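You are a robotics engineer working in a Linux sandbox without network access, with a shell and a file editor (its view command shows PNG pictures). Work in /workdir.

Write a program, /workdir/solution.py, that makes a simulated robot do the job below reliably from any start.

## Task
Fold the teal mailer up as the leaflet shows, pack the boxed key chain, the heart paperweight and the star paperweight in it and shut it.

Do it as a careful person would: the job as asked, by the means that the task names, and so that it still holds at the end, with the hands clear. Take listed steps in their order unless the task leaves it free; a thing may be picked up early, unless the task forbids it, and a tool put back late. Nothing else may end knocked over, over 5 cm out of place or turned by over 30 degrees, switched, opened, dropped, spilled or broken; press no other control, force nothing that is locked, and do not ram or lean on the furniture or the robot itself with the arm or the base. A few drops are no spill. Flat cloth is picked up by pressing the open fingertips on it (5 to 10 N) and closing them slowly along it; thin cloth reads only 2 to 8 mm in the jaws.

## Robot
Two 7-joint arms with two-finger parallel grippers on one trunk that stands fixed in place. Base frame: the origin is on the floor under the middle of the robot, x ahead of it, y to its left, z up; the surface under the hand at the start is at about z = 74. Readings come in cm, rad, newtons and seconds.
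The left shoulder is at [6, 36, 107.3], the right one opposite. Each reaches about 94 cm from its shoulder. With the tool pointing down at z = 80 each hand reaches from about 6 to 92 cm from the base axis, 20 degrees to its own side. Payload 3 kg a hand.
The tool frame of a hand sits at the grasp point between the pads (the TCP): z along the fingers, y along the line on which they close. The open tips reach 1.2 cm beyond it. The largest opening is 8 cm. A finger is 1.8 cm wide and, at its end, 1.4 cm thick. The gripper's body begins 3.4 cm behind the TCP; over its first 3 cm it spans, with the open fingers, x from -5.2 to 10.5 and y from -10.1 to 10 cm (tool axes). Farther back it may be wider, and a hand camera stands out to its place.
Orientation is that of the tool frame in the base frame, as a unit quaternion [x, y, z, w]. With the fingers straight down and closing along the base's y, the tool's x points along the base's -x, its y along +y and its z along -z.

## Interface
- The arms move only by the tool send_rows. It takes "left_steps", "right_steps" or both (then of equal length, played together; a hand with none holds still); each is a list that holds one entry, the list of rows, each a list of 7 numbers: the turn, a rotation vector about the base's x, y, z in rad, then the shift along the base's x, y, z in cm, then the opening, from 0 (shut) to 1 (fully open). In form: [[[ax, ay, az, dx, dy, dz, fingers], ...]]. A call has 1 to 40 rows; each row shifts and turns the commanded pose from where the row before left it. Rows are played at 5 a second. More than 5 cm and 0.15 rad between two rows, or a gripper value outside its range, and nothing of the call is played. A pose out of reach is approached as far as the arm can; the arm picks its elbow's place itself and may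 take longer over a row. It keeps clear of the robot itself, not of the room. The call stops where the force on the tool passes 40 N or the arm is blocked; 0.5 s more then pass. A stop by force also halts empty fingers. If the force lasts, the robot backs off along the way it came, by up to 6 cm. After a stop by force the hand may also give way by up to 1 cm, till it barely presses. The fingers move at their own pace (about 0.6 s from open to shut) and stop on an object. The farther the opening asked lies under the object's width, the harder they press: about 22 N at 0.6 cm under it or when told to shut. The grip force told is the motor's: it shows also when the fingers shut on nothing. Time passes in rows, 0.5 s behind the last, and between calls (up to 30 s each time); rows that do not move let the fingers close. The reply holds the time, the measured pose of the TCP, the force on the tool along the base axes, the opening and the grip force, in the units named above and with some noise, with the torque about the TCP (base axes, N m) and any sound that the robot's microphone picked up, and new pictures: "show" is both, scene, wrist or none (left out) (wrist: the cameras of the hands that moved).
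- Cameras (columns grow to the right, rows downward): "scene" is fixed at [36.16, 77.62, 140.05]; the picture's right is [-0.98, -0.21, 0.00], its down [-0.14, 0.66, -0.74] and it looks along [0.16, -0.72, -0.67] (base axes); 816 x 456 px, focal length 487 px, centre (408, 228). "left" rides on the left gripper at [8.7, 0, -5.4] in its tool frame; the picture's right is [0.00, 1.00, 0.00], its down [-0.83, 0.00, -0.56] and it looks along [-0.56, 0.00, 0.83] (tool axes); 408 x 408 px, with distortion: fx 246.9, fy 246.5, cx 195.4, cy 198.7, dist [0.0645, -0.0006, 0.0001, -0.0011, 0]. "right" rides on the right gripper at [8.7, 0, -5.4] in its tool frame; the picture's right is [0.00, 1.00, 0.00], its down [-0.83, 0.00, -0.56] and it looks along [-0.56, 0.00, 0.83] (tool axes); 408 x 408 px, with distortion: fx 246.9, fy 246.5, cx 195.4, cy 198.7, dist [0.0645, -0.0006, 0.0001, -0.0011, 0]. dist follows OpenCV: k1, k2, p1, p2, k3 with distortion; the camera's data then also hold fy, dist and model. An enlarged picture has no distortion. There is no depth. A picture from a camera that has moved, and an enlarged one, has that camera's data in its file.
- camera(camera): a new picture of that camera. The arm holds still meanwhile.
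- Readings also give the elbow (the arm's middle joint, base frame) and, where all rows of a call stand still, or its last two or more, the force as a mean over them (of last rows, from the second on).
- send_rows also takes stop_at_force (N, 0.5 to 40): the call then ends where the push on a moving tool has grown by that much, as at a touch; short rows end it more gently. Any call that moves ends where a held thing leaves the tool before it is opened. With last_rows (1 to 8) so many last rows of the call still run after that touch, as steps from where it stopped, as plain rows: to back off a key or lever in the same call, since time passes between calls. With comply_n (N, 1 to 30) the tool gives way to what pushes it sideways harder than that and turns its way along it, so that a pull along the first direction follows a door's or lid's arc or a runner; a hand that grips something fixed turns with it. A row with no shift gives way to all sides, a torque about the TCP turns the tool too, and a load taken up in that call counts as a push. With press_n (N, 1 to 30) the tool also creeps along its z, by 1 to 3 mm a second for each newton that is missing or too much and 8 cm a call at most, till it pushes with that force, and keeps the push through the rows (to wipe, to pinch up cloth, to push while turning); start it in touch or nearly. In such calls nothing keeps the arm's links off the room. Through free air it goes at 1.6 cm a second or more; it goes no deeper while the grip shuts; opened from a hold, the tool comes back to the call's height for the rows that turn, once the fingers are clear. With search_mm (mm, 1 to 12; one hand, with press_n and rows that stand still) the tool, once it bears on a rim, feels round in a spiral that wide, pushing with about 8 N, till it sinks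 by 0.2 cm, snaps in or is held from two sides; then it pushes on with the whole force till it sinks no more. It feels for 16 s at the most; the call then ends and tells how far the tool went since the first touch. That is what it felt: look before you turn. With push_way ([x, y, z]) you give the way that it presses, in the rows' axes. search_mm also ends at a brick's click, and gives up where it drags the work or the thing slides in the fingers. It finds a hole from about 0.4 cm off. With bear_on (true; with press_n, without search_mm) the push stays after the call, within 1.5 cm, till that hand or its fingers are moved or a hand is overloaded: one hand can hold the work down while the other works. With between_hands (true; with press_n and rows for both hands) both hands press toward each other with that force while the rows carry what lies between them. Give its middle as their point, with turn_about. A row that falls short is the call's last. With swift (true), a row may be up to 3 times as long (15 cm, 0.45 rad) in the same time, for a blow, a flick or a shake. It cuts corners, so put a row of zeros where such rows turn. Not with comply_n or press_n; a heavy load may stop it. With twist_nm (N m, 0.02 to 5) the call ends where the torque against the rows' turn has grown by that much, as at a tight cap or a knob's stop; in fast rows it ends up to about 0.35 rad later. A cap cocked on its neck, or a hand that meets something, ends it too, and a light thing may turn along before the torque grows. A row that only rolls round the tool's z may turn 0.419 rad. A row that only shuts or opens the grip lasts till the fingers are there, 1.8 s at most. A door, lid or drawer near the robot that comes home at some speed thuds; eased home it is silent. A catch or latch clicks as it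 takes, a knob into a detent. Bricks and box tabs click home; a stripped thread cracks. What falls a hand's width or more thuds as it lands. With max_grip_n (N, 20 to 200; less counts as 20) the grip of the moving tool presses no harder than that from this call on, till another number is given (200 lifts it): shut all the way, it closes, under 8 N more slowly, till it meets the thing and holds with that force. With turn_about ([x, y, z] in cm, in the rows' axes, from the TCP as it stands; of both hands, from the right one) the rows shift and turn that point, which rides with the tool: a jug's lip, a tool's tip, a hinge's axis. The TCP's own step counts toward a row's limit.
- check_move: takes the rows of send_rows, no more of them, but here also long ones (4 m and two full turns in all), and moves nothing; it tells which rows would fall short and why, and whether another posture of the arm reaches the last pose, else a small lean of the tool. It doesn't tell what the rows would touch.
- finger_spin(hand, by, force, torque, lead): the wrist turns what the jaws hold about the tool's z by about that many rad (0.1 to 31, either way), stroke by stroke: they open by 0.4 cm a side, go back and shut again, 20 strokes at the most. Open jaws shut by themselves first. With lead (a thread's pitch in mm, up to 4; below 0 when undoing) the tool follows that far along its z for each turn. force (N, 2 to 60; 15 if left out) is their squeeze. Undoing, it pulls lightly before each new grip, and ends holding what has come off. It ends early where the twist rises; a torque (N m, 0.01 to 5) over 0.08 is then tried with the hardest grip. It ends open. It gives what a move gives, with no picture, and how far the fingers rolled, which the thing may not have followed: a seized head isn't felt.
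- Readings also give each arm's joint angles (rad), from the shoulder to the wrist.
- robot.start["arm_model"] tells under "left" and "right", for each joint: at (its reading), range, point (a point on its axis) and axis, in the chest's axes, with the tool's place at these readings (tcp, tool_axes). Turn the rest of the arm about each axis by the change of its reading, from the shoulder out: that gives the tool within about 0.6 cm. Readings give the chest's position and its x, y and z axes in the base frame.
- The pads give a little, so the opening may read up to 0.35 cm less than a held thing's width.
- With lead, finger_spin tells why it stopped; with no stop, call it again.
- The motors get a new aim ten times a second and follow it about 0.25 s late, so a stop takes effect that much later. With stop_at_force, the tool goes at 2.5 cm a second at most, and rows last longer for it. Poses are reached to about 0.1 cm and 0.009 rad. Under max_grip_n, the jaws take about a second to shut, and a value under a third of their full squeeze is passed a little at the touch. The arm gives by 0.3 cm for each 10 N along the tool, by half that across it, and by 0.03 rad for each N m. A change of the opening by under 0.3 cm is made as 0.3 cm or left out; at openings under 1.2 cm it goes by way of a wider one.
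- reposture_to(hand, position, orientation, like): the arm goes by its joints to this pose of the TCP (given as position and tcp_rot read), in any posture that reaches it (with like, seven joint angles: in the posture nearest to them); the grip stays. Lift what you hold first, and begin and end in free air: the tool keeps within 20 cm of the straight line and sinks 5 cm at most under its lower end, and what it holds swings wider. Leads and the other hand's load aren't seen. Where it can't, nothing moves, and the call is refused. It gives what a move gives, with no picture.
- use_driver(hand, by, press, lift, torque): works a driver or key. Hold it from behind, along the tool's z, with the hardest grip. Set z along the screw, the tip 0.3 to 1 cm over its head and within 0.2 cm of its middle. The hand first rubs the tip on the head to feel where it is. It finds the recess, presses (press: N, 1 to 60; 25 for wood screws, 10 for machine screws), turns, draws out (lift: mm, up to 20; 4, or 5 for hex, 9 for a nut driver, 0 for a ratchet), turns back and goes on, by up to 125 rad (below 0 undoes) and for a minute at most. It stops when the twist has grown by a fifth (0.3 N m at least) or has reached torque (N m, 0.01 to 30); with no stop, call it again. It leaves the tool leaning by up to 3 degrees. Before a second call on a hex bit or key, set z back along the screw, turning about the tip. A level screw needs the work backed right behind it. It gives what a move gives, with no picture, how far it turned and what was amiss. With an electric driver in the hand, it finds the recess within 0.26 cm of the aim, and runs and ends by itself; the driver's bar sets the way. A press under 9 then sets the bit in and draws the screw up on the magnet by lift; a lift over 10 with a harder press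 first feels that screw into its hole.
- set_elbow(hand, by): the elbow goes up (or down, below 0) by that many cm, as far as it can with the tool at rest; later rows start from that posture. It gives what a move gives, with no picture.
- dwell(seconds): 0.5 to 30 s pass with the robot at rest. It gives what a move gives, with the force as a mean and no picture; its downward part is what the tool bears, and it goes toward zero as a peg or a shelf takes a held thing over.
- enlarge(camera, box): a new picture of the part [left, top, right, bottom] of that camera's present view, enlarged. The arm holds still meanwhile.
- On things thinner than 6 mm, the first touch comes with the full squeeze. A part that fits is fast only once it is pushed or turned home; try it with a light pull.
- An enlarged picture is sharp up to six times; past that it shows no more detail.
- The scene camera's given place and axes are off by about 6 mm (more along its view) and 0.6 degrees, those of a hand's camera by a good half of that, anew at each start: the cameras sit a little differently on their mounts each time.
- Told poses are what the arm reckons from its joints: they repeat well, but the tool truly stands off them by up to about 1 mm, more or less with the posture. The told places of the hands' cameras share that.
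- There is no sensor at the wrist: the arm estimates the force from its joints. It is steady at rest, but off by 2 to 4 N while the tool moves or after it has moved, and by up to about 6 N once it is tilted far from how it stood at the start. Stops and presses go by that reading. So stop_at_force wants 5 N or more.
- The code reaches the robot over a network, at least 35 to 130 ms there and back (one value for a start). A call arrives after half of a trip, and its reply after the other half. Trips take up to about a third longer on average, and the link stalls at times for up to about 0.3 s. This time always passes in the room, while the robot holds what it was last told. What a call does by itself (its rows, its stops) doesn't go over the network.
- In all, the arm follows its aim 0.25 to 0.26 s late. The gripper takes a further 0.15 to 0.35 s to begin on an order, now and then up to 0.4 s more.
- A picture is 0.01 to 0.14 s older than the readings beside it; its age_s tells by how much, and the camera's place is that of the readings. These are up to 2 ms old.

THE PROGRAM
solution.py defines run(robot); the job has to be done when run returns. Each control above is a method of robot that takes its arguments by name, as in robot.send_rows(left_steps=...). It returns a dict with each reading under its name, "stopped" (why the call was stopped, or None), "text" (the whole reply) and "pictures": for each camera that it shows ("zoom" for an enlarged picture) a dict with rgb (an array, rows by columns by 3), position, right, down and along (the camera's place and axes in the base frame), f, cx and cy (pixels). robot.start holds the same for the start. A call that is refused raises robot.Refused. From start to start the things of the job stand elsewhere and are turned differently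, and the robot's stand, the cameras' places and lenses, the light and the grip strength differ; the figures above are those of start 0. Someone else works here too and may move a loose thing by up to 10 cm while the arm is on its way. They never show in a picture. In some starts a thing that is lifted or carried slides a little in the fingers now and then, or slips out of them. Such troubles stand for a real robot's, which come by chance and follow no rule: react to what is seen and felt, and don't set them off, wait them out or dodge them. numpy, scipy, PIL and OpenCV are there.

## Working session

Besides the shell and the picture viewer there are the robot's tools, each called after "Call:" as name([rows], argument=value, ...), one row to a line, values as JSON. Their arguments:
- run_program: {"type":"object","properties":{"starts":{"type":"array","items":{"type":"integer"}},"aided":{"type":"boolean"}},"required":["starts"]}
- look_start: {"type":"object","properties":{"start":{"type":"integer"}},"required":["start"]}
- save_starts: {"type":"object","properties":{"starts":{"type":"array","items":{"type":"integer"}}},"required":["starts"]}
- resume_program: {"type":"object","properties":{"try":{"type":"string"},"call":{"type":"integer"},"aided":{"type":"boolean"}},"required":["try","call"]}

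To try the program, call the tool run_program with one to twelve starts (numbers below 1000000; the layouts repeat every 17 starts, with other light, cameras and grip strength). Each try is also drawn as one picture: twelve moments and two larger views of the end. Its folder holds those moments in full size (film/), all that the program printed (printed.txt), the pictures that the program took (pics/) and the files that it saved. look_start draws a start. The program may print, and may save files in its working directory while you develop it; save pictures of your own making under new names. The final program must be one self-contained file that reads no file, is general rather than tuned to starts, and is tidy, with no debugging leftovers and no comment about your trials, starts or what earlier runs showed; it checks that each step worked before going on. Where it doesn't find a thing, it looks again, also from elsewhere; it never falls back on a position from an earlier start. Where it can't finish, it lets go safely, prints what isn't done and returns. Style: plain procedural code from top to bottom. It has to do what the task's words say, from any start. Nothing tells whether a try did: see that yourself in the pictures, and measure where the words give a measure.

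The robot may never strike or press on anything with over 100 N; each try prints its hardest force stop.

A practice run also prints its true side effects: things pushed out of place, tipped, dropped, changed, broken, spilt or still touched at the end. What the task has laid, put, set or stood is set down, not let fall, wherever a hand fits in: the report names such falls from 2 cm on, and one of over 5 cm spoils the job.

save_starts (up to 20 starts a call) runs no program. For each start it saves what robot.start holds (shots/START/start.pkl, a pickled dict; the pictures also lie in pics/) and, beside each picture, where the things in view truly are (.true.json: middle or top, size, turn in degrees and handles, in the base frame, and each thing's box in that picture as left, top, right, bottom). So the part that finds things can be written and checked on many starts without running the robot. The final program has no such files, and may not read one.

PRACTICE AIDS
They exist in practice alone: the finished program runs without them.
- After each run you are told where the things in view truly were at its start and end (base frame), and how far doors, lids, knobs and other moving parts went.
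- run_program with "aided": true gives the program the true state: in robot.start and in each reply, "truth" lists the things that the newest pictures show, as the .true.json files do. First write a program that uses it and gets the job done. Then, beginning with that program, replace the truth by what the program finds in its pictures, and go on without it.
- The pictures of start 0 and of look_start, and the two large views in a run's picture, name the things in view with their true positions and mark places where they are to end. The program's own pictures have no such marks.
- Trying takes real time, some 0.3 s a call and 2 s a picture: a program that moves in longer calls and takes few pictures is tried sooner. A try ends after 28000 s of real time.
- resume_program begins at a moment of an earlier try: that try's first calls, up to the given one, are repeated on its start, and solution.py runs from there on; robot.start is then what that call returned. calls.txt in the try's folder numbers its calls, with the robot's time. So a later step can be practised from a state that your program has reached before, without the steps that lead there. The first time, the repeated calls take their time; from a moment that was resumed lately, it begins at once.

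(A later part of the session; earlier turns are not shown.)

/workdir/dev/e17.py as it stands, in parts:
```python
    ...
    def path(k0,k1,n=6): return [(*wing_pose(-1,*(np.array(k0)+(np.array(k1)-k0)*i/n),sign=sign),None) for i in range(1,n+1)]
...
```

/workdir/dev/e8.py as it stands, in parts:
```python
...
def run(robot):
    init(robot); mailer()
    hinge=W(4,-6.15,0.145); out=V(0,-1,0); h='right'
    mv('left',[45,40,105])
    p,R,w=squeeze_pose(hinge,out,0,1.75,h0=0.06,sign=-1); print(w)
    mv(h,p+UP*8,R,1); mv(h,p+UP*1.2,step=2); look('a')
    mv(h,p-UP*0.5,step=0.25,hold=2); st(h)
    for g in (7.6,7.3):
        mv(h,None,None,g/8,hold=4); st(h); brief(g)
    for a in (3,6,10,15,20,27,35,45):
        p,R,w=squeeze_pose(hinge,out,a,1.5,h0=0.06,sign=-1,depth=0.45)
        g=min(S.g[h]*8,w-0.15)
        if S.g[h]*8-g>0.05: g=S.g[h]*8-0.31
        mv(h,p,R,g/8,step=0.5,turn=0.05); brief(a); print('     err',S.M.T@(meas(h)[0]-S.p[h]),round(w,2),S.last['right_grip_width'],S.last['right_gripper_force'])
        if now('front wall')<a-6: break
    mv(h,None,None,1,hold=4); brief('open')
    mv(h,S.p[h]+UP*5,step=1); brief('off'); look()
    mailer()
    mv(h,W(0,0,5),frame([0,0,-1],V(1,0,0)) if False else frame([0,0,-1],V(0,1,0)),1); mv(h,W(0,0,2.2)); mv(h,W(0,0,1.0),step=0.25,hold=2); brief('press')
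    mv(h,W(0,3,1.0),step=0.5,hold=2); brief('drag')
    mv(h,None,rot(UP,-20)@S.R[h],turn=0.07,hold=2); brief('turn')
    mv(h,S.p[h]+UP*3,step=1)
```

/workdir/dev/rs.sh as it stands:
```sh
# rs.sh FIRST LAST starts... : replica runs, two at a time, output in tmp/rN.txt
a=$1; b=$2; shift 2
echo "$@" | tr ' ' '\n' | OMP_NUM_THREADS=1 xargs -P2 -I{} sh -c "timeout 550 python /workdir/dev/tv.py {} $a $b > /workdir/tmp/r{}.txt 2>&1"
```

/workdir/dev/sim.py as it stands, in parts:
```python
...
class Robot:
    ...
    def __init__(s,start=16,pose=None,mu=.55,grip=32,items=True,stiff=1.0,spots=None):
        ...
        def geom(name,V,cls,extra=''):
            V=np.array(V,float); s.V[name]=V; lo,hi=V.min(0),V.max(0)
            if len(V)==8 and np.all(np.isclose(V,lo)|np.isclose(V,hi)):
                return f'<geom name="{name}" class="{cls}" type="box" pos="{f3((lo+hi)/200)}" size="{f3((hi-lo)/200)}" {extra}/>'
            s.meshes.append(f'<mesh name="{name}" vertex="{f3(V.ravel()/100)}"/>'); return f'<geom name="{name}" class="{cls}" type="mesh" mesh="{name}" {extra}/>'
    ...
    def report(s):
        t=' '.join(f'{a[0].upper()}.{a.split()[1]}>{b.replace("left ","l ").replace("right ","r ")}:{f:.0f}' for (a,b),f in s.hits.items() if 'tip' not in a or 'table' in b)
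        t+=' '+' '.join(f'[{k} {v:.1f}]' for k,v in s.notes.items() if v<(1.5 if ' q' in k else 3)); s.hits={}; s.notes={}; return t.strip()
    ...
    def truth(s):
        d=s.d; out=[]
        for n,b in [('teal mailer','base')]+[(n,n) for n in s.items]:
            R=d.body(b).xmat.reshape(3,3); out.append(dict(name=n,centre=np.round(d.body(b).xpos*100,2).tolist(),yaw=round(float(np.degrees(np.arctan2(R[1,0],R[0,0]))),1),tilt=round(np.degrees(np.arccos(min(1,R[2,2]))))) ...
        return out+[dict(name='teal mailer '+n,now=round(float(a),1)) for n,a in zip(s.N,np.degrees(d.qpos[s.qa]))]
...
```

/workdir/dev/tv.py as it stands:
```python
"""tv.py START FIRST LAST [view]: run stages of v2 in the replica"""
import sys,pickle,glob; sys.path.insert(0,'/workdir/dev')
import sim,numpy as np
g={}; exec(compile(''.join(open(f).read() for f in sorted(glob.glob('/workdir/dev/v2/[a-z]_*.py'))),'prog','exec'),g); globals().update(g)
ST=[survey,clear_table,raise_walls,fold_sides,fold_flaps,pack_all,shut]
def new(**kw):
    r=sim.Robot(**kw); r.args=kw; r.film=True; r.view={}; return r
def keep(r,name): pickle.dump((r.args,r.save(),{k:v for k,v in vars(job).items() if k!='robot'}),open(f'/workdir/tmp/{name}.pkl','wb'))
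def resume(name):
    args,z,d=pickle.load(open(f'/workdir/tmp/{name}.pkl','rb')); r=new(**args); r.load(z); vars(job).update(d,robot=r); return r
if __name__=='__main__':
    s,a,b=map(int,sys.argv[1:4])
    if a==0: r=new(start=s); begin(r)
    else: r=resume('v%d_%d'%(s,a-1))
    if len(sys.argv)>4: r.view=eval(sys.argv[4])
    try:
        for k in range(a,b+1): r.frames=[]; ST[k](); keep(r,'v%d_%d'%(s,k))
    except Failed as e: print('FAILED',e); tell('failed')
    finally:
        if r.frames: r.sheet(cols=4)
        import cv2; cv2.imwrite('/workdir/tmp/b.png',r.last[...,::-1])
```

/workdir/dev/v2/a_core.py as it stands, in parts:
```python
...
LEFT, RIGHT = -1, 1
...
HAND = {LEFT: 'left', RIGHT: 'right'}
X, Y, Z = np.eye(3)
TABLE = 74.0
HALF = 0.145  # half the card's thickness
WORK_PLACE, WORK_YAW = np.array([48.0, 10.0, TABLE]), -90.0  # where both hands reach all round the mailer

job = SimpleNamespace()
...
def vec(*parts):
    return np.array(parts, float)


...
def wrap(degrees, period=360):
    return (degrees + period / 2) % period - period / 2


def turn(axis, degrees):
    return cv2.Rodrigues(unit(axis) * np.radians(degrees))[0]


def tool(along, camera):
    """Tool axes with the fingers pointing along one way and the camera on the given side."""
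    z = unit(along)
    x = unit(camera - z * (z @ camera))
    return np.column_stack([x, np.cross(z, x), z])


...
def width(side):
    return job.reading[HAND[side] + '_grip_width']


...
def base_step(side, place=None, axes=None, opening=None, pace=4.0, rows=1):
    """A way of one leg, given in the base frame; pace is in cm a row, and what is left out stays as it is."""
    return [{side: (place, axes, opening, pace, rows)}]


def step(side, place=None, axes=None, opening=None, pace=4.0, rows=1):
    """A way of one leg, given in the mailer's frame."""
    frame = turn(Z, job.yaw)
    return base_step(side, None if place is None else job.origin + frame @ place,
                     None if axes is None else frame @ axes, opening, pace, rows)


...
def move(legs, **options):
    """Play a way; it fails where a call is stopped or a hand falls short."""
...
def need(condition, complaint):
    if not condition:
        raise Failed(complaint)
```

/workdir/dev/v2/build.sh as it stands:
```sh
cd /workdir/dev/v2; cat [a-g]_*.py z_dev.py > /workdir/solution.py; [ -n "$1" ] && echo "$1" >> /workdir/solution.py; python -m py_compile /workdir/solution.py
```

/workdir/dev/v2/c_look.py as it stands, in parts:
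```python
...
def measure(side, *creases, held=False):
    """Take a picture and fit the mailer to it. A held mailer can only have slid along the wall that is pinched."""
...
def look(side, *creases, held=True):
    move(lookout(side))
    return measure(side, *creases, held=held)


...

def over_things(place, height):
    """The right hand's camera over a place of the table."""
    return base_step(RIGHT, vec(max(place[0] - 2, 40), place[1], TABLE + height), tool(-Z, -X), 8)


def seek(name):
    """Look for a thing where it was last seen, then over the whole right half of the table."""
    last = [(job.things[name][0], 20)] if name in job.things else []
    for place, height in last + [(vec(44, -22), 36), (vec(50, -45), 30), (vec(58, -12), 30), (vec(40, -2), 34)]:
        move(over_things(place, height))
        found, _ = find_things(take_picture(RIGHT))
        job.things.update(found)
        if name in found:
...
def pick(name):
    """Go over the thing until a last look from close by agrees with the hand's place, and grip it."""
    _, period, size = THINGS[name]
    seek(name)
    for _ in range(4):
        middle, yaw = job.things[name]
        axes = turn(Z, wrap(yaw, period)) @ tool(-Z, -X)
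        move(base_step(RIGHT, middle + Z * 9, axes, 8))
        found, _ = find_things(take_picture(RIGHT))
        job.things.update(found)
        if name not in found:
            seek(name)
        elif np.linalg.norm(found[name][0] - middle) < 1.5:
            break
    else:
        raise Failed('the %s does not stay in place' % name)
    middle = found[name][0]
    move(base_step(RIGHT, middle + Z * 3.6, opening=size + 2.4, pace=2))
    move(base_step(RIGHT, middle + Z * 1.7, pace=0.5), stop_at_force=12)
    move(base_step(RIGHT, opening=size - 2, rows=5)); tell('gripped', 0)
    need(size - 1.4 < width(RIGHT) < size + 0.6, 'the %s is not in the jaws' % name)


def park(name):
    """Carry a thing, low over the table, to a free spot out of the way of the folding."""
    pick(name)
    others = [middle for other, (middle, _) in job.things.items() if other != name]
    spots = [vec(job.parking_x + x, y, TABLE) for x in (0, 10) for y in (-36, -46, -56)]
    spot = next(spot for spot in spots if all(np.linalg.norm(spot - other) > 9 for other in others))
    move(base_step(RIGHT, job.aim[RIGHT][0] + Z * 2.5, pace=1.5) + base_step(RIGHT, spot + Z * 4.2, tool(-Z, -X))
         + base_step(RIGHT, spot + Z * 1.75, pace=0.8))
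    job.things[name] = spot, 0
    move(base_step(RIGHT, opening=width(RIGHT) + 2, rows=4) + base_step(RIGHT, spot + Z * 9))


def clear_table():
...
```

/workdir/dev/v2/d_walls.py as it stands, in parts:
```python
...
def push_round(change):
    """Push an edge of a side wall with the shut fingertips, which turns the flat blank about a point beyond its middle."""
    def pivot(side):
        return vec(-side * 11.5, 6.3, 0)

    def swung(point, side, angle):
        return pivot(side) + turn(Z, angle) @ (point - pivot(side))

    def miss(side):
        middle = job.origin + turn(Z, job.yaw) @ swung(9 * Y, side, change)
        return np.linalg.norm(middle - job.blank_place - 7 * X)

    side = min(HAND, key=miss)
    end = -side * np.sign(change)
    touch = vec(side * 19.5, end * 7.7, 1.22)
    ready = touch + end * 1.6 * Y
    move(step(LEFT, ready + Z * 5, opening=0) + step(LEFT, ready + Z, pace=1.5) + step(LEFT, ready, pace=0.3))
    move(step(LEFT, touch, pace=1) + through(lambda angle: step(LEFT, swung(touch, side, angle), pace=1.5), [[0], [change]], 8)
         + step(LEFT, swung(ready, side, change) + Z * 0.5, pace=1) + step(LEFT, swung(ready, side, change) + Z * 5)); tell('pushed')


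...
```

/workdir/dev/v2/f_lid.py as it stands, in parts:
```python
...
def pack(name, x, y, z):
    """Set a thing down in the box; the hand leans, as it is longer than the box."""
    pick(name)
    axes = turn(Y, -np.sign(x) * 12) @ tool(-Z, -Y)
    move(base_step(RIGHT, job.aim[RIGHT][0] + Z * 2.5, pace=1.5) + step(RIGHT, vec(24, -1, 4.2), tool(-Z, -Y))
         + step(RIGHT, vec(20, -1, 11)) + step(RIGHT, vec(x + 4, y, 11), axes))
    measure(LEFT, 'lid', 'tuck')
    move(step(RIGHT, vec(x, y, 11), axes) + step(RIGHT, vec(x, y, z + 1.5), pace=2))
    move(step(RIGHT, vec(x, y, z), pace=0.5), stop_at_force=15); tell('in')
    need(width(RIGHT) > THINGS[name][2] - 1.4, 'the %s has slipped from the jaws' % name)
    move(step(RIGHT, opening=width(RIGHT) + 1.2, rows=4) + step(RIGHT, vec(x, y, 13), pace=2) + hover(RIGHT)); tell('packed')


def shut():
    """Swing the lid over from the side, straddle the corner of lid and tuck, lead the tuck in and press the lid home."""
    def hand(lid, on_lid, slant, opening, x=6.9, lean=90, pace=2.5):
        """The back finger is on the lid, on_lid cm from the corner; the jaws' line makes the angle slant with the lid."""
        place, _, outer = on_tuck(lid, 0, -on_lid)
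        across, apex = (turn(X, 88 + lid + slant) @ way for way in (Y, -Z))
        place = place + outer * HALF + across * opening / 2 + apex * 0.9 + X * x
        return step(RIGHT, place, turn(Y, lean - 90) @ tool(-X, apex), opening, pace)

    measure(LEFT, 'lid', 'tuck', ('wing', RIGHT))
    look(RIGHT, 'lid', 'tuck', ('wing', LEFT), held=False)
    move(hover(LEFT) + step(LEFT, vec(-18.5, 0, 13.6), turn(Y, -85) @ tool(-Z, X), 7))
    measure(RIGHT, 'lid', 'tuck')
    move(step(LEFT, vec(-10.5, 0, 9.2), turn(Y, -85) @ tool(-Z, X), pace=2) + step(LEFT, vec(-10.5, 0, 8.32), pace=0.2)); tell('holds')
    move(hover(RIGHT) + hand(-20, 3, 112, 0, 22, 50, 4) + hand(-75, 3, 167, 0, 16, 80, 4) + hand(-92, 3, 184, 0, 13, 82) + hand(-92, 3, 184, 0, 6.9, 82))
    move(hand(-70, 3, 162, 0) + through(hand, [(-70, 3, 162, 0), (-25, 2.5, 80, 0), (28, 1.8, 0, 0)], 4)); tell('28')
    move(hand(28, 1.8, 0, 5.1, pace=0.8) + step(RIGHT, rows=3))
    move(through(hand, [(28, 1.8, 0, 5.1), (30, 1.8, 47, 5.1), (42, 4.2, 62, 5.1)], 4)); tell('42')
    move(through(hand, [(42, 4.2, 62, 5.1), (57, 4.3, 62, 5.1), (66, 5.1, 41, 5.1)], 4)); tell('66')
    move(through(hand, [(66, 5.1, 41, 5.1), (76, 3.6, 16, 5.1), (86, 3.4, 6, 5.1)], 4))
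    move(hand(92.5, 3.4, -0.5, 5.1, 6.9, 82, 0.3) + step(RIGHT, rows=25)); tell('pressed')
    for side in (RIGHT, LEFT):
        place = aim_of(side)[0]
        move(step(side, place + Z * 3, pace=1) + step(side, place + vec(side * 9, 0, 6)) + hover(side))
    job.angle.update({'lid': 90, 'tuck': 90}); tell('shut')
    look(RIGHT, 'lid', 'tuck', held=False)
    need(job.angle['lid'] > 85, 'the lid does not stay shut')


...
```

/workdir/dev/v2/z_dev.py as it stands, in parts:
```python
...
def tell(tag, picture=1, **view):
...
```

```bash
cd /workdir/dev/v2; python - <<'E'
s=open('d_walls.py').read()
a=s.index('    def miss(side)'); b=s.index("    move(step(LEFT, ready + Z * 5")
s=s[:a]+'''    def edge(side, off=0):
        return vec(side * 19.5, -side * np.sign(change) * (7.7 + off), 1.22)

    def drawback(side):
        """How far the blank's middle ends from its place, and how far the finger strays from the table's free part."""
        middle, *finger = (job.origin + turn(Z, job.yaw) @ point - job.blank_place
                           for point in (swung(9 * Y, side, change), edge(side), swung(edge(side), side, change)))
        return np.linalg.norm(middle - 7 * X) + sum(3 * max(0, abs(x - 10) - 18) for x, _, _ in finger)

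    side = min(HAND, key=drawback)
    touch, ready = edge(side), edge(side, 1.6)
'''+s[b:]
open('d_walls.py','w').write(s)
s=open('c_look.py').read()
s=s.replace('''def over_things(place, height):
    """The right hand's camera over a place of the table."""
    return base_step(RIGHT, vec(max(place[0] - 2, 40), place[1], TABLE + height), tool(-Z, -X), 8)
''','''def over_things(place, height):
    """The right hand's camera over a place of the table."""
    return base_step(RIGHT, vec(max(place[0] - 1, 38), place[1], TABLE + height), tool(-Z - 0.3 * X, -X), 8)


def reach_down(place, yaw, opening=None, pace=4.0):
    """The right hand points down at a place. Close to the shoulder it leans, as the elbow bends no further."""
    wrist = place + Z * 21 - RIGHT_SHOULDER
    lack = np.sqrt(max(22.5 ** 2 - wrist[2] ** 2, 0)) + 8.8 - np.linalg.norm(wrist[:2])
    lean = turn(np.cross(Z, wrist), 2.8 * max(lack, 0))
    return base_step(RIGHT, place, lean @ turn(Z, yaw) @ tool(-Z, -X), opening, pace)
''')
s=s.replace('''        axes = turn(Z, wrap(yaw, period)) @ tool(-Z, -X)
        move(base_step(RIGHT, middle + Z * 9, axes, 8))''','''        yaw = wrap(yaw, period)
        move(reach_down(middle + Z * 9, yaw, 8))''')
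s=s.replace('''    middle = found[name][0]
    move(base_step(RIGHT, middle + Z * 3.6, opening=size + 2.4, pace=2))
    move(base_step(RIGHT, middle + Z * 1.7, pace=0.5), stop_at_force=12)
    move(base_step(RIGHT, opening=size - 2, rows=5)); tell('gripped', 0)
    need(size - 1.4 < width(RIGHT) < size + 0.6, 'the %s is not in the jaws' % name)
''','''    middle, yaw = found[name][0], yaw + wrap(found[name][1] - yaw, period)
    move(reach_down(middle + Z * 3.6, yaw, size + 2.4, 2))
    move(reach_down(middle + Z * 1.7, yaw, pace=0.5), stop_at_force=12)
    move(base_step(RIGHT, opening=size - 2, rows=5)); tell('gripped', 0)
    need(size - 1.4 < width(RIGHT) < size + 0.6, 'the %s is not in the jaws' % name)
    move(reach_down(middle + Z * 4.2, yaw, pace=1.5))
''')
s=s.replace('''    move(base_step(RIGHT, job.aim[RIGHT][0] + Z * 2.5, pace=1.5) + base_step(RIGHT, spot + Z * 4.2, tool(-Z, -X))
         + base_step(RIGHT, spot + Z * 1.75, pace=0.8))''','''    move(reach_down(spot + Z * 4.2, 0) + reach_down(spot + Z * 1.75, 0, pace=0.8))''')
open('c_look.py','w').write(s)
s=open('f_lid.py').read()
s=s.replace('''    move(base_step(RIGHT, job.aim[RIGHT][0] + Z * 2.5, pace=1.5) + step(RIGHT, vec(24, -1, 4.2), tool(-Z, -Y))
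         + step(RIGHT, vec(20, -1, 11))''','''    move(step(RIGHT, vec(24, -1, 4.2), tool(-Z, -Y)) + step(RIGHT, vec(20, -1, 11))''')
open('f_lid.py','w').write(s)
s=open('a_core.py').read()
s=s.replace("TABLE = 74.0\n","TABLE = 74.0\nRIGHT_SHOULDER = np.array([6, -36, 107.3])\n")
open('a_core.py','w').write(s)
E
cd ..; cat > sh.sh <<'E'
# sh.sh starts: the notable lines of replica runs
for s in "$@"; do echo == $s; grep -E 'FAIL|\[|>|Error|pushed|shut' /workdir/tmp/r$s.txt | sed 's/| L [-0-9,]* w[-0-9.]* R [-0-9,]* w[-0-9.]*/|/; s/[LR].tip>table:[0-9]//; s/R.shank>front wall:[0-4]//' | grep -E 'FAIL|\[|>|Error|pushed|shut' | cut -c1-170; done
E
sh rs.sh 0 6 8 4; sh sh.sh 8 4
```

```text
== 8
#49  82 pushed: d -6.2,-7.4,0.1 -35/0 |  | 
#75 126 prise: d 0.2,-0.0,0.1 -0/0 | lw28 |  L.shank>l lid wing:10
#85 145 pinched: d 0.1,-0.2,0.6 0/3 | F47 lid-1 | R.shank>front wall:5
#93 161 held: d 0.2,0.3,0.1 1/0 | F163 B-0 lid1 lfe-64 rfe-64 | [r q3 0.1]
#108 198 ear in: d 0.1,0.1,0.2 -0/0 | B63 lid-54 lfe160 rfe-31 | L.shank>l front ear:1 [l q4 0.7]
#114 213 ear squeezed: d 0.1,0.1,0.1 -1/0 | B87 lid-69 lfe91 lbe172 lw34 | L.palm>l lid wing:1 L.shank>back wall:3 L.bracket>l lid wing:3
#120 231 ear squeezed: d 0.2,0.2,0.2 0/0 | F89 lfe89 lw32 rbe172 rw22 | L.bracket>l lid wing:3 R.palm>r lid wing:5
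#127 243 lifted: d 0.0,-0.5,2.8 -3/21 | lid-57 lbe100 lo3 rw13 | L.bracket>l lid wing:1 R.palm>r lid wing:4 R.bracket>r lid wing:3
#129 248 down: d -0.0,0.1,0.2 -1/0 | B85 lo14 lt8 li8 | R.palm>r lid wing:5 R.bracket>r lid wing:3 L.shank>l inner wall:2
#130 252 upright: d -0.0,0.1,0.1 -1/0 | lbe98 lo90 | R.palm>r lid wing:5 R.bracket>r lid wing:3
#131 255 let go: d -0.0,0.1,0.1 -1/0 | lid-59 lo50 lt0 li0 | R.palm>r lid wing:3 R.bracket>r lid wing:3 L.shank>l inner wall:0
#133 261 180: d -0.0,0.2,0.1 -1/0 | lo88 lt81 li17 | R.palm>r lid wing:5 R.bracket>r lid wing:3 L.shank>l inner wall:1
#135 263 down: d -0.1,0.2,0.1 -1/0 | lbe92 lo90 lt97 li50 | R.palm>r lid wing:3 R.bracket>r lid wing:2
#136 265 w 0.9: d -0.0,0.2,0.1 -0/0 | lbe90 lt90 li90 | R.palm>r lid wing:3 R.bracket>r lid wing:3
#137 267 pressed: d -0.0,0.2,0.1 -0/0 |  | R.palm>r lid wing:3 R.bracket>r lid wing:3 L.palm>l wall top:11
#138 270 off: d -0.1,0.2,0.1 -0/0 |  | R.palm>r lid wing:3 R.bracket>r lid wing:2 L.palm>l wall top:10
#142 278 holds: d -0.0,0.1,0.1 -0/0 | lw30 | R.palm>r lid wing:3 R.bracket>r lid wing:2
#147 293 ear in: d 0.0,0.2,0.2 0/0 | B84 lid-55 rfe162 rbe99 rw4 | R.palm>r lid wing:2 R.shank>r front ear:1
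#152 303 down: d -0.0,0.1,0.2 1/0 | lid-58 rfe93 ro14 rt8 ri8 | R.shank>r inner wall:2
#153 308 upright: d -0.0,0.1,0.2 1/0 | rbe97 ro90 | [arms 2.8]
#154 311 let go: d -0.0,0.1,0.2 1/0 | rfe92 ro50 rt0 ri0 | R.shank>r inner wall:0
#156 316 180: d -0.1,0.1,0.1 1/0 | ro88 rt81 ri17 | R.shank>r inner wall:3
#160 322 pressed: d -0.1,0.1,0.1 1/0 |  | R.palm>r wall top:11
#161 326 off: d -0.1,0.1,0.1 1/0 |  | R.palm>r wall top:9
#183 402 tuck pinched: d -0.0,0.1,0.2 -1/1 | B88 lid-33 tuck11 lw90 | R.palm>r lid wing:1
#184 407 tuck bent: d -0.0,0.1,0.1 -1/0 | lid-78 tuck122 lw87 | L.bump>l lid wing:1
#196 428 gripped: d -0.0,-0.0,0.1 -0/0 | tuck64 | [r q1 1.1]
#227 475 in: d 0.1,-0.0,0.1 0/0 | lid-55 | R.cam>front wall:3
#228 478 packed: d 0.1,-0.0,0.1 0/0 |  | R.cam>front wall:2 R.shank>r inner wall:0
#236 496 28: d -0.1,-0.0,0.1 0/0 | B90 lid24 | R.shank>lid:1
#238 501 42: d -0.1,-0.0,0.1 0/0 | B84 lid52 tuck106 | R.shank>lid:1
#241 512 pressed: d -0.1,-0.0,0.1 0/0 | F85 B90 lid91 tuck88 | R.shank>lid:2
#243 521 shut: d -0.1,-0.0,0.1 0/0 |  | 
== 4
#49  82 pushed: d 6.2,-7.4,0.1 36/0 |  | 
#53  95 pushed: d 4.6,-6.1,0.1 28/0 |  | 
#81 145 pinched: d 0.2,-0.2,0.5 0/3 | F47 lid-1 | R.shank>front wall:7
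#89 162 held: d 0.3,0.3,0.1 1/0 | F163 B-0 lfe-64 rfe-64 | [r q3 0.3]
#104 198 ear in: d 0.1,0.1,0.2 -0/0 | B63 lid-55 lfe160 lw31 rfe-31 | L.shank>l front ear:2 [l q4 0.7]
#110 213 ear squeezed: d 0.1,0.1,0.1 -1/0 | B87 lid-69 lfe91 lbe172 lw34 | L.palm>l lid wing:0 L.shank>back wall:2 L.bracket>l lid wing:3
#116 231 ear squeezed: d 0.2,0.2,0.2 0/0 | F89 lfe88 lw32 rbe172 rw21 | L.bracket>l lid wing:3 R.palm>r lid wing:5
#123 244 lifted: d 0.1,-0.5,2.8 -3/21 | lid-57 lbe100 lo3 rw12 | R.palm>r lid wing:4 R.bracket>r lid wing:3
#125 248 down: d -0.0,0.1,0.2 -1/0 | B85 lo14 lt8 li8 | R.palm>r lid wing:5 R.bracket>r lid wing:3 L.shank>l inner wall:2
#126 253 upright: d -0.0,0.1,0.1 -1/0 | lid-58 lfe90 lbe98 lo90 | R.palm>r lid wing:5 R.bracket>r lid wing:3
#127 256 let go: d -0.0,0.1,0.1 -1/0 | lo50 lt0 li0 rw14 | R.palm>r lid wing:4 R.bracket>r lid wing:3 L.shank>l inner wall:0
#129 261 180: d -0.0,0.2,0.1 -1/0 | lo88 lt81 li17 | R.palm>r lid wing:5 R.bracket>r lid wing:3 L.shank>l inner wall:1
#131 264 down: d -0.1,0.2,0.1 -1/0 | lbe92 lo90 lt97 li50 | R.palm>r lid wing:3 R.bracket>r lid wing:2
#132 266 w 0.9: d -0.0,0.2,0.1 -0/0 | lbe90 lt90 li90 | R.palm>r lid wing:3 R.bracket>r lid wing:3
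#133 267 pressed: d -0.0,0.2,0.1 -0/0 | lid-60 | R.palm>r lid wing:3 R.bracket>r lid wing:3 L.palm>l wall top:11
#134 271 off: d -0.1,0.2,0.1 -0/0 |  | R.palm>r lid wing:3 R.bracket>r lid wing:2 L.palm>l wall top:10
#138 279 holds: d -0.0,0.1,0.1 -0/0 | lw30 | R.palm>r lid wing:3 R.bracket>r lid wing:2
#143 294 ear in: d 0.1,0.2,0.2 0/0 | B84 lid-55 rfe162 rbe99 rw4 | R.palm>r lid wing:1 R.shank>r front ear:1
#148 304 down: d -0.0,0.1,0.2 1/0 | lid-58 rfe93 ro14 rt9 ri8 | R.shank>r inner wall:2
#149 308 upright: d -0.0,0.1,0.2 1/0 | rbe97 ro90 | [arms 2.7]
#150 311 let go: d -0.0,0.1,0.2 1/0 | ro50 rt0 ri0 | R.shank>r inner wall:0
#152 317 180: d -0.0,0.1,0.1 1/0 | rfe91 ro88 rt81 ri17 | R.shank>r inner wall:1
#156 323 pressed: d -0.1,0.1,0.1 1/0 |  | R.palm>r wall top:11
#157 326 off: d -0.1,0.1,0.1 1/0 |  | R.palm>r wall top:9
#179 402 tuck pinched: d 0.0,0.1,0.2 -1/1 | B88 lid-33 tuck11 lw90 | R.palm>r lid wing:1
#192 428 gripped: d -0.0,0.0,0.1 -0/0 | tuck65 | R.shank>heart paperweight:0
FAILED the heart paperweight was not found
```

```bash
cd /workdir/dev; grep -nE '^  v0 (box|hea|sta|$)|gripped|packed| in:' ../tmp/r4.txt | cut -c1-150; grep -E '^  v0 q' ../tmp/r8.txt | tail -22 | cut -c1-120
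```

```text
3:  v0 sta 0.90 e0.1,-0.0 0; hea 0.90 e0.1,-0.1 4; box 0.95 e0.1,-0.0 1
4:  v0 sta 0.90 e0.1,0.0 0; hea 0.91 e0.1,-0.1 3; box 0.95 e0.2,-0.0 1
5:  v0 box 0.94 e0.3,-0.2 -2
6:#20  31 gripped: d 0.0,-0.0,0.1 0/0 |  | L 0,0,0 w8.00 R 0,0,-0 w5.21 
7:  v0 sta 0.92 e0.1,0.1 0; hea 0.94 e0.1,0.0 -4; box 0.75 e0.7,-0.1 -0
8:  v0 sta 0.89 e0.2,-0.1 -3; hea 0.91 e0.1,-0.2 1
9:#30  46 gripped: d 0.0,-0.0,0.1 0/0 |  | L 0,0,0 w8.00 R -0,-0,0 w4.46 
10:  v0 sta 0.87 e0.1,0.0 -3
11:  v0 sta 0.89 e0.2,-0.0 -3
12:#40  60 gripped: d 0.0,-0.0,0.1 0/0 |  | L 0,0,0 w8.00 R 0,0,0 w4.56 
35:#104 198 ear in: d 0.1,0.1,0.2 -0/0 | B63 lid-55 lfe160 lw31 rfe-31 | L -1,1,0 w-0.33 R 0,-0,8 w0.27 L.shank>l front ear:2 [l q4 0.7]
53:#143 294 ear in: d 0.1,0.2,0.2 0/0 | B84 lid-55 rfe162 rbe99 rw4 | L -0,1,10 w0.27 R 1,1,0 w-0.33 R.palm>r lid wing:1 R.shank>r front ear:1
79:  v0 box 0.95 e0.1,0.0 0; hea 0.92 e0.1,-0.1 5; sta 0.88 e0.1,-0.1 -1
80:  v0 box 0.97 e0.3,0.1 0; hea 0.93 e0.1,-0.1 0
81:#192 428 gripped: d -0.0,0.0,0.1 -0/0 | tuck65 | L 0,0,0 w8.00 R 0,-0,3 w5.19 R.shank>heart paperweight:0
83:#197 435 in: d 0.1,-0.0,0.1 0/0 |  | L 0,0,0 w8.00 R 0,0,-0 w5.19 
84:#198 438 packed: d 0.1,-0.0,0.1 0/0 |  | L 0,0,0 w8.00 R 0,0,0 w6.39 
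85:  v0 sta 0.91 e0.1,-0.1 -1
86:  v0 
87:  v0 sta 0.90 e-0.0,-0.1 2
88:  v0 box 0.82 e0.0,0.3 0
89:  v0 box 0.76 e0.2,0.1 -9
  v0 q1.00 d 0.0,-0.0,0.1 0/0 
  v0 q1.00 d 0.0,-0.0,0.1 0/0 lw0/-0
  v0 q1.00 d 0.0,0.0,0.1 0/0 lw10/10
  v0 q1.00 d 0.0,0.0,0.1 0/0 lw18/19
  v0 q1.00 d 0.0,-0.0,0.1 -0/0 lw25/27
  v0 q1.00 d -0.0,0.0,0.2 0/0 lw61/64
  v0 q0.95 d -0.0,0.0,0.2 0/0 B69/69 lid-49/-50 lw30/32 lfe-25/-32 lbe-1/-0
  v0 q0.96 d -0.0,0.0,0.2 0/0 B63/64 lid-52/-53
  v0 q0.99 d 0.0,-0.0,0.2 -0/0 lid-64/-64 lfe90/88 lbe104/101
  v0 q1.00 d 0.0,-0.0,0.1 0/0 lo90/90 lid-60/-60 lw29/30
  v0 q0.94 d -0.1,-0.1,0.2 0/0 lid-57/-54 rfe-36/-30 rbe100/101
  v0 q1.00 d -0.1,-0.1,0.1 0/0 ro92/90 lid-59/-56 rw9/4
  v0 q1.00 d 0.0,-0.0,0.2 -0/0 lid-59/-56 lw30/30 rw92/90
  v0 q1.00 d 0.0,-0.0,0.2 -0/0 lid-59/-56
  v0 q1.00 d 0.0,-0.0,0.1 -0/0 lid-57/-54 tuck61/66
  v0 q0.96 d 0.1,-0.0,0.1 0/0 lid-58/-54 tuck58/64
  v0 q0.97 d 0.1,-0.0,0.1 0/0 lid-59/-55 tuck58/64
  v0 q0.95 d 0.1,-0.0,0.1 0/0 lid-59/-55 tuck58/64
  v0 q0.95 d 0.0,-0.0,0.1 -0/0 lid-59/-55 tuck58/64 rw100/87
  v0 q1.00 d -0.1,-0.0,0.1 0/0 lid-58/-55 tuck58/64 lw88/87
  v0 q1.00 d -0.1,-0.0,0.1 0/0 lid-58/-55 tuck58/64
  v0 q0.99 d -0.0,0.1,0.1 -0/0 lid159/91 tuck91/88
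```

```bash
cd /workdir/dev; cat > dbg.py <<'E'
import sys; sys.path.insert(0,'/workdir/dev')
from tv import *
r=resume('v4_4')
P=lambda:print([(t['name'][:4],t['centre'],t['yaw']) for t in r.truth()[1:4]])
P(); print(job.things)
pack('boxed key chain', -3.6, 0.3, 3.3); P()
try: seek('heart paperweight')
except Failed as e: print(e)
E
python dbg.py | cut -c1-250
```

```text
[('boxe', [43.8, -35.29, 74.8], -81.3), ('hear', [45.34, -42.78, 74.78], 171.5), ('star', [43.85, -55.71, 74.8], -178.7)]
{'star paperweight': (array([ 44., -56.,  74.]), 0), 'heart paperweight': (array([ 44., -46.,  74.]), 0), 'boxed key chain': [array([ 44.40627027, -36.09088288,  74.        ]), 0]}
  v0 box 0.95 e0.1,0.0 0; hea 0.92 e0.1,-0.1 5; sta 0.88 e0.1,-0.1 -1
  v0 box 0.97 e0.3,0.1 0; hea 0.93 e0.1,-0.1 0
#7 428 gripped: d -0.0,0.0,0.1 -0/0 | F88 B84 lid-54 tuck65 lfe90 lbe90 lw86 lo90 lt90 li90 rfe90 rbe90 rw87 ro90 rt90 ri90 | L 0,0,0 w8.00 R 0,-0,3 w5.19 R.shank>heart paperweight:0
  v0 q0.96 d 0.1,-0.0,0.1 0/0 lid-58/-54 tuck58/64
#12 435 in: d 0.1,-0.0,0.1 0/0 |  | L 0,0,0 w8.00 R 0,0,-0 w5.19 
#13 438 packed: d 0.1,-0.0,0.1 0/0 |  | L 0,0,0 w8.00 R 0,0,0 w6.39 
[('boxe', [48.02, 14.19, 75.09], -90.3), ('hear', [44.22, -40.17, 75.88], 166.2), ('star', [43.85, -55.7, 74.8], -178.7)]
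  v0 sta 0.91 e0.1,-0.1 -1
  v0 
  v0 sta 0.90 e-0.0,-0.1 2
  v0 box 0.82 e0.0,0.3 0
  v0 box 0.76 e0.2,0.1 -9
the heart paperweight was not found
```

```bash
cd /workdir/dev; cat > dbg.py <<'E'
import sys; sys.path.insert(0,'/workdir/dev')
from tv import *
import tv
r=resume('v4_0')
old=r.send_rows
def sr(**k):
    x=old(**k); print(x['right_position'],x['right_grip_width'],[(t['name'][:4],t['centre'],t['yaw'],t['tilt']) for t in r.truth()[2:3]],r.report()); return x
r.send_rows=sr
clear_table()
E
python dbg.py | cut -c1-200 | sed -n 12,36p
```

```text
[44.0, -36.0, 75.74] 5.19 [('hear', [59.26, -20.41, 74.78], 115.8, 0)] 
[44.0, -36.0, 83.0] 7.19 [('hear', [59.37, -20.36, 74.79], 114.0, 0)] 
[57.82, -20.88, 94.0] 8.0 [('hear', [59.48, -20.31, 74.78], 112.2, 0)] 
  v0 sta 0.92 e0.1,0.1 0; hea 0.94 e0.1,0.0 -4; box 0.75 e0.7,-0.1 -0
[59.56, -20.29, 83.0] 8.0 [('hear', [59.63, -20.25, 74.79], 109.7, 0)] 
  v0 sta 0.89 e0.2,-0.1 -3; hea 0.91 e0.1,-0.2 1
[59.77, -20.47, 77.6] 6.8 [('hear', [59.71, -20.22, 74.79], 108.4, 0)] 
[59.77, -20.47, 75.7] 6.8 [('hear', [59.81, -20.19, 74.78], 107.0, 0)] 
[59.77, -20.47, 75.7] 4.46 [('hear', [59.48, -20.32, 74.8], 107.6, 0)] 
#19  46 gripped: d 0.0,-0.0,0.1 0/0 |  | L 0,0,0 w8.00 R -0,-0,0 w4.46 
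[59.77, -20.47, 78.18] 4.45 [('hear', [59.48, -20.33, 77.28], 107.9, 0)] 
[44.0, -46.0, 75.73] 4.44 [('hear', [43.76, -46.23, 74.83], 177.7, 0)] 
[44.0, -46.0, 83.0] 6.44 [('hear', [43.76, -46.01, 74.78], 176.0, 0)] 
[63.54, -14.35, 94.0] 8.0 [('hear', [43.77, -45.65, 74.78], 173.2, 0)] 
  v0 sta 0.87 e0.1,0.0 -3
[64.45, -14.27, 83.0] 8.0 [('hear', [43.78, -45.48, 74.78], 171.9, 0)] 
  v0 sta 0.89 e0.2,-0.0 -3
[64.52, -14.3, 77.6] 6.9 [('hear', [43.8, -45.3, 74.79], 170.5, 0)] 
[64.52, -14.3, 75.7] 6.9 [('hear', [43.82, -45.11, 74.78], 169.0, 0)] 
[64.52, -14.3, 75.7] 4.56 [('hear', [43.84, -44.89, 74.78], 167.2, 0)] 
#29  60 gripped: d 0.0,-0.0,0.1 0/0 |  | L 0,0,0 w8.00 R 0,0,0 w4.56 
[64.52, -14.3, 78.18] 4.55 [('hear', [43.87, -44.75, 74.78], 166.2, 0)] 
[44.0, -56.0, 75.73] 4.53 [('hear', [43.98, -44.24, 74.78], 162.1, 0)] 
[44.0, -56.0, 83.0] 6.53 [('hear', [44.04, -44.0, 74.78], 160.2, 0)] 
[45.0, -36.0, 104.0] 8.0 [('hear', [44.13, -43.71, 74.79], 157.8, 0)] 
```

```bash
cd /workdir/dev; python - <<'E'
s=open('sim.py').read()
s=s.replace("            if len(V)==8 and np.all(","            if 'paper' in name: return f'<geom name=\"{name}\" class=\"{cls}\" type=\"box\" size=\".02 .0222 .008\" {extra}/>'\n            if len(V)==8 and np.all(")
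open('sim.py','w').write(s)
s=open('v2/f_lid.py').read()
s=s.replace("""    look(RIGHT, 'lid', 'tuck', held=False)
    need(job.angle['lid'] > 85""","""    move(step(RIGHT, vec(21, 0, 15), tool(-X - Z, X), 8))
    measure(RIGHT, 'lid', 'tuck')
    need(job.angle['lid'] > 85""")
open('v2/f_lid.py','w').write(s)
E
sh v2/build.sh
```

```text
(no output)
```

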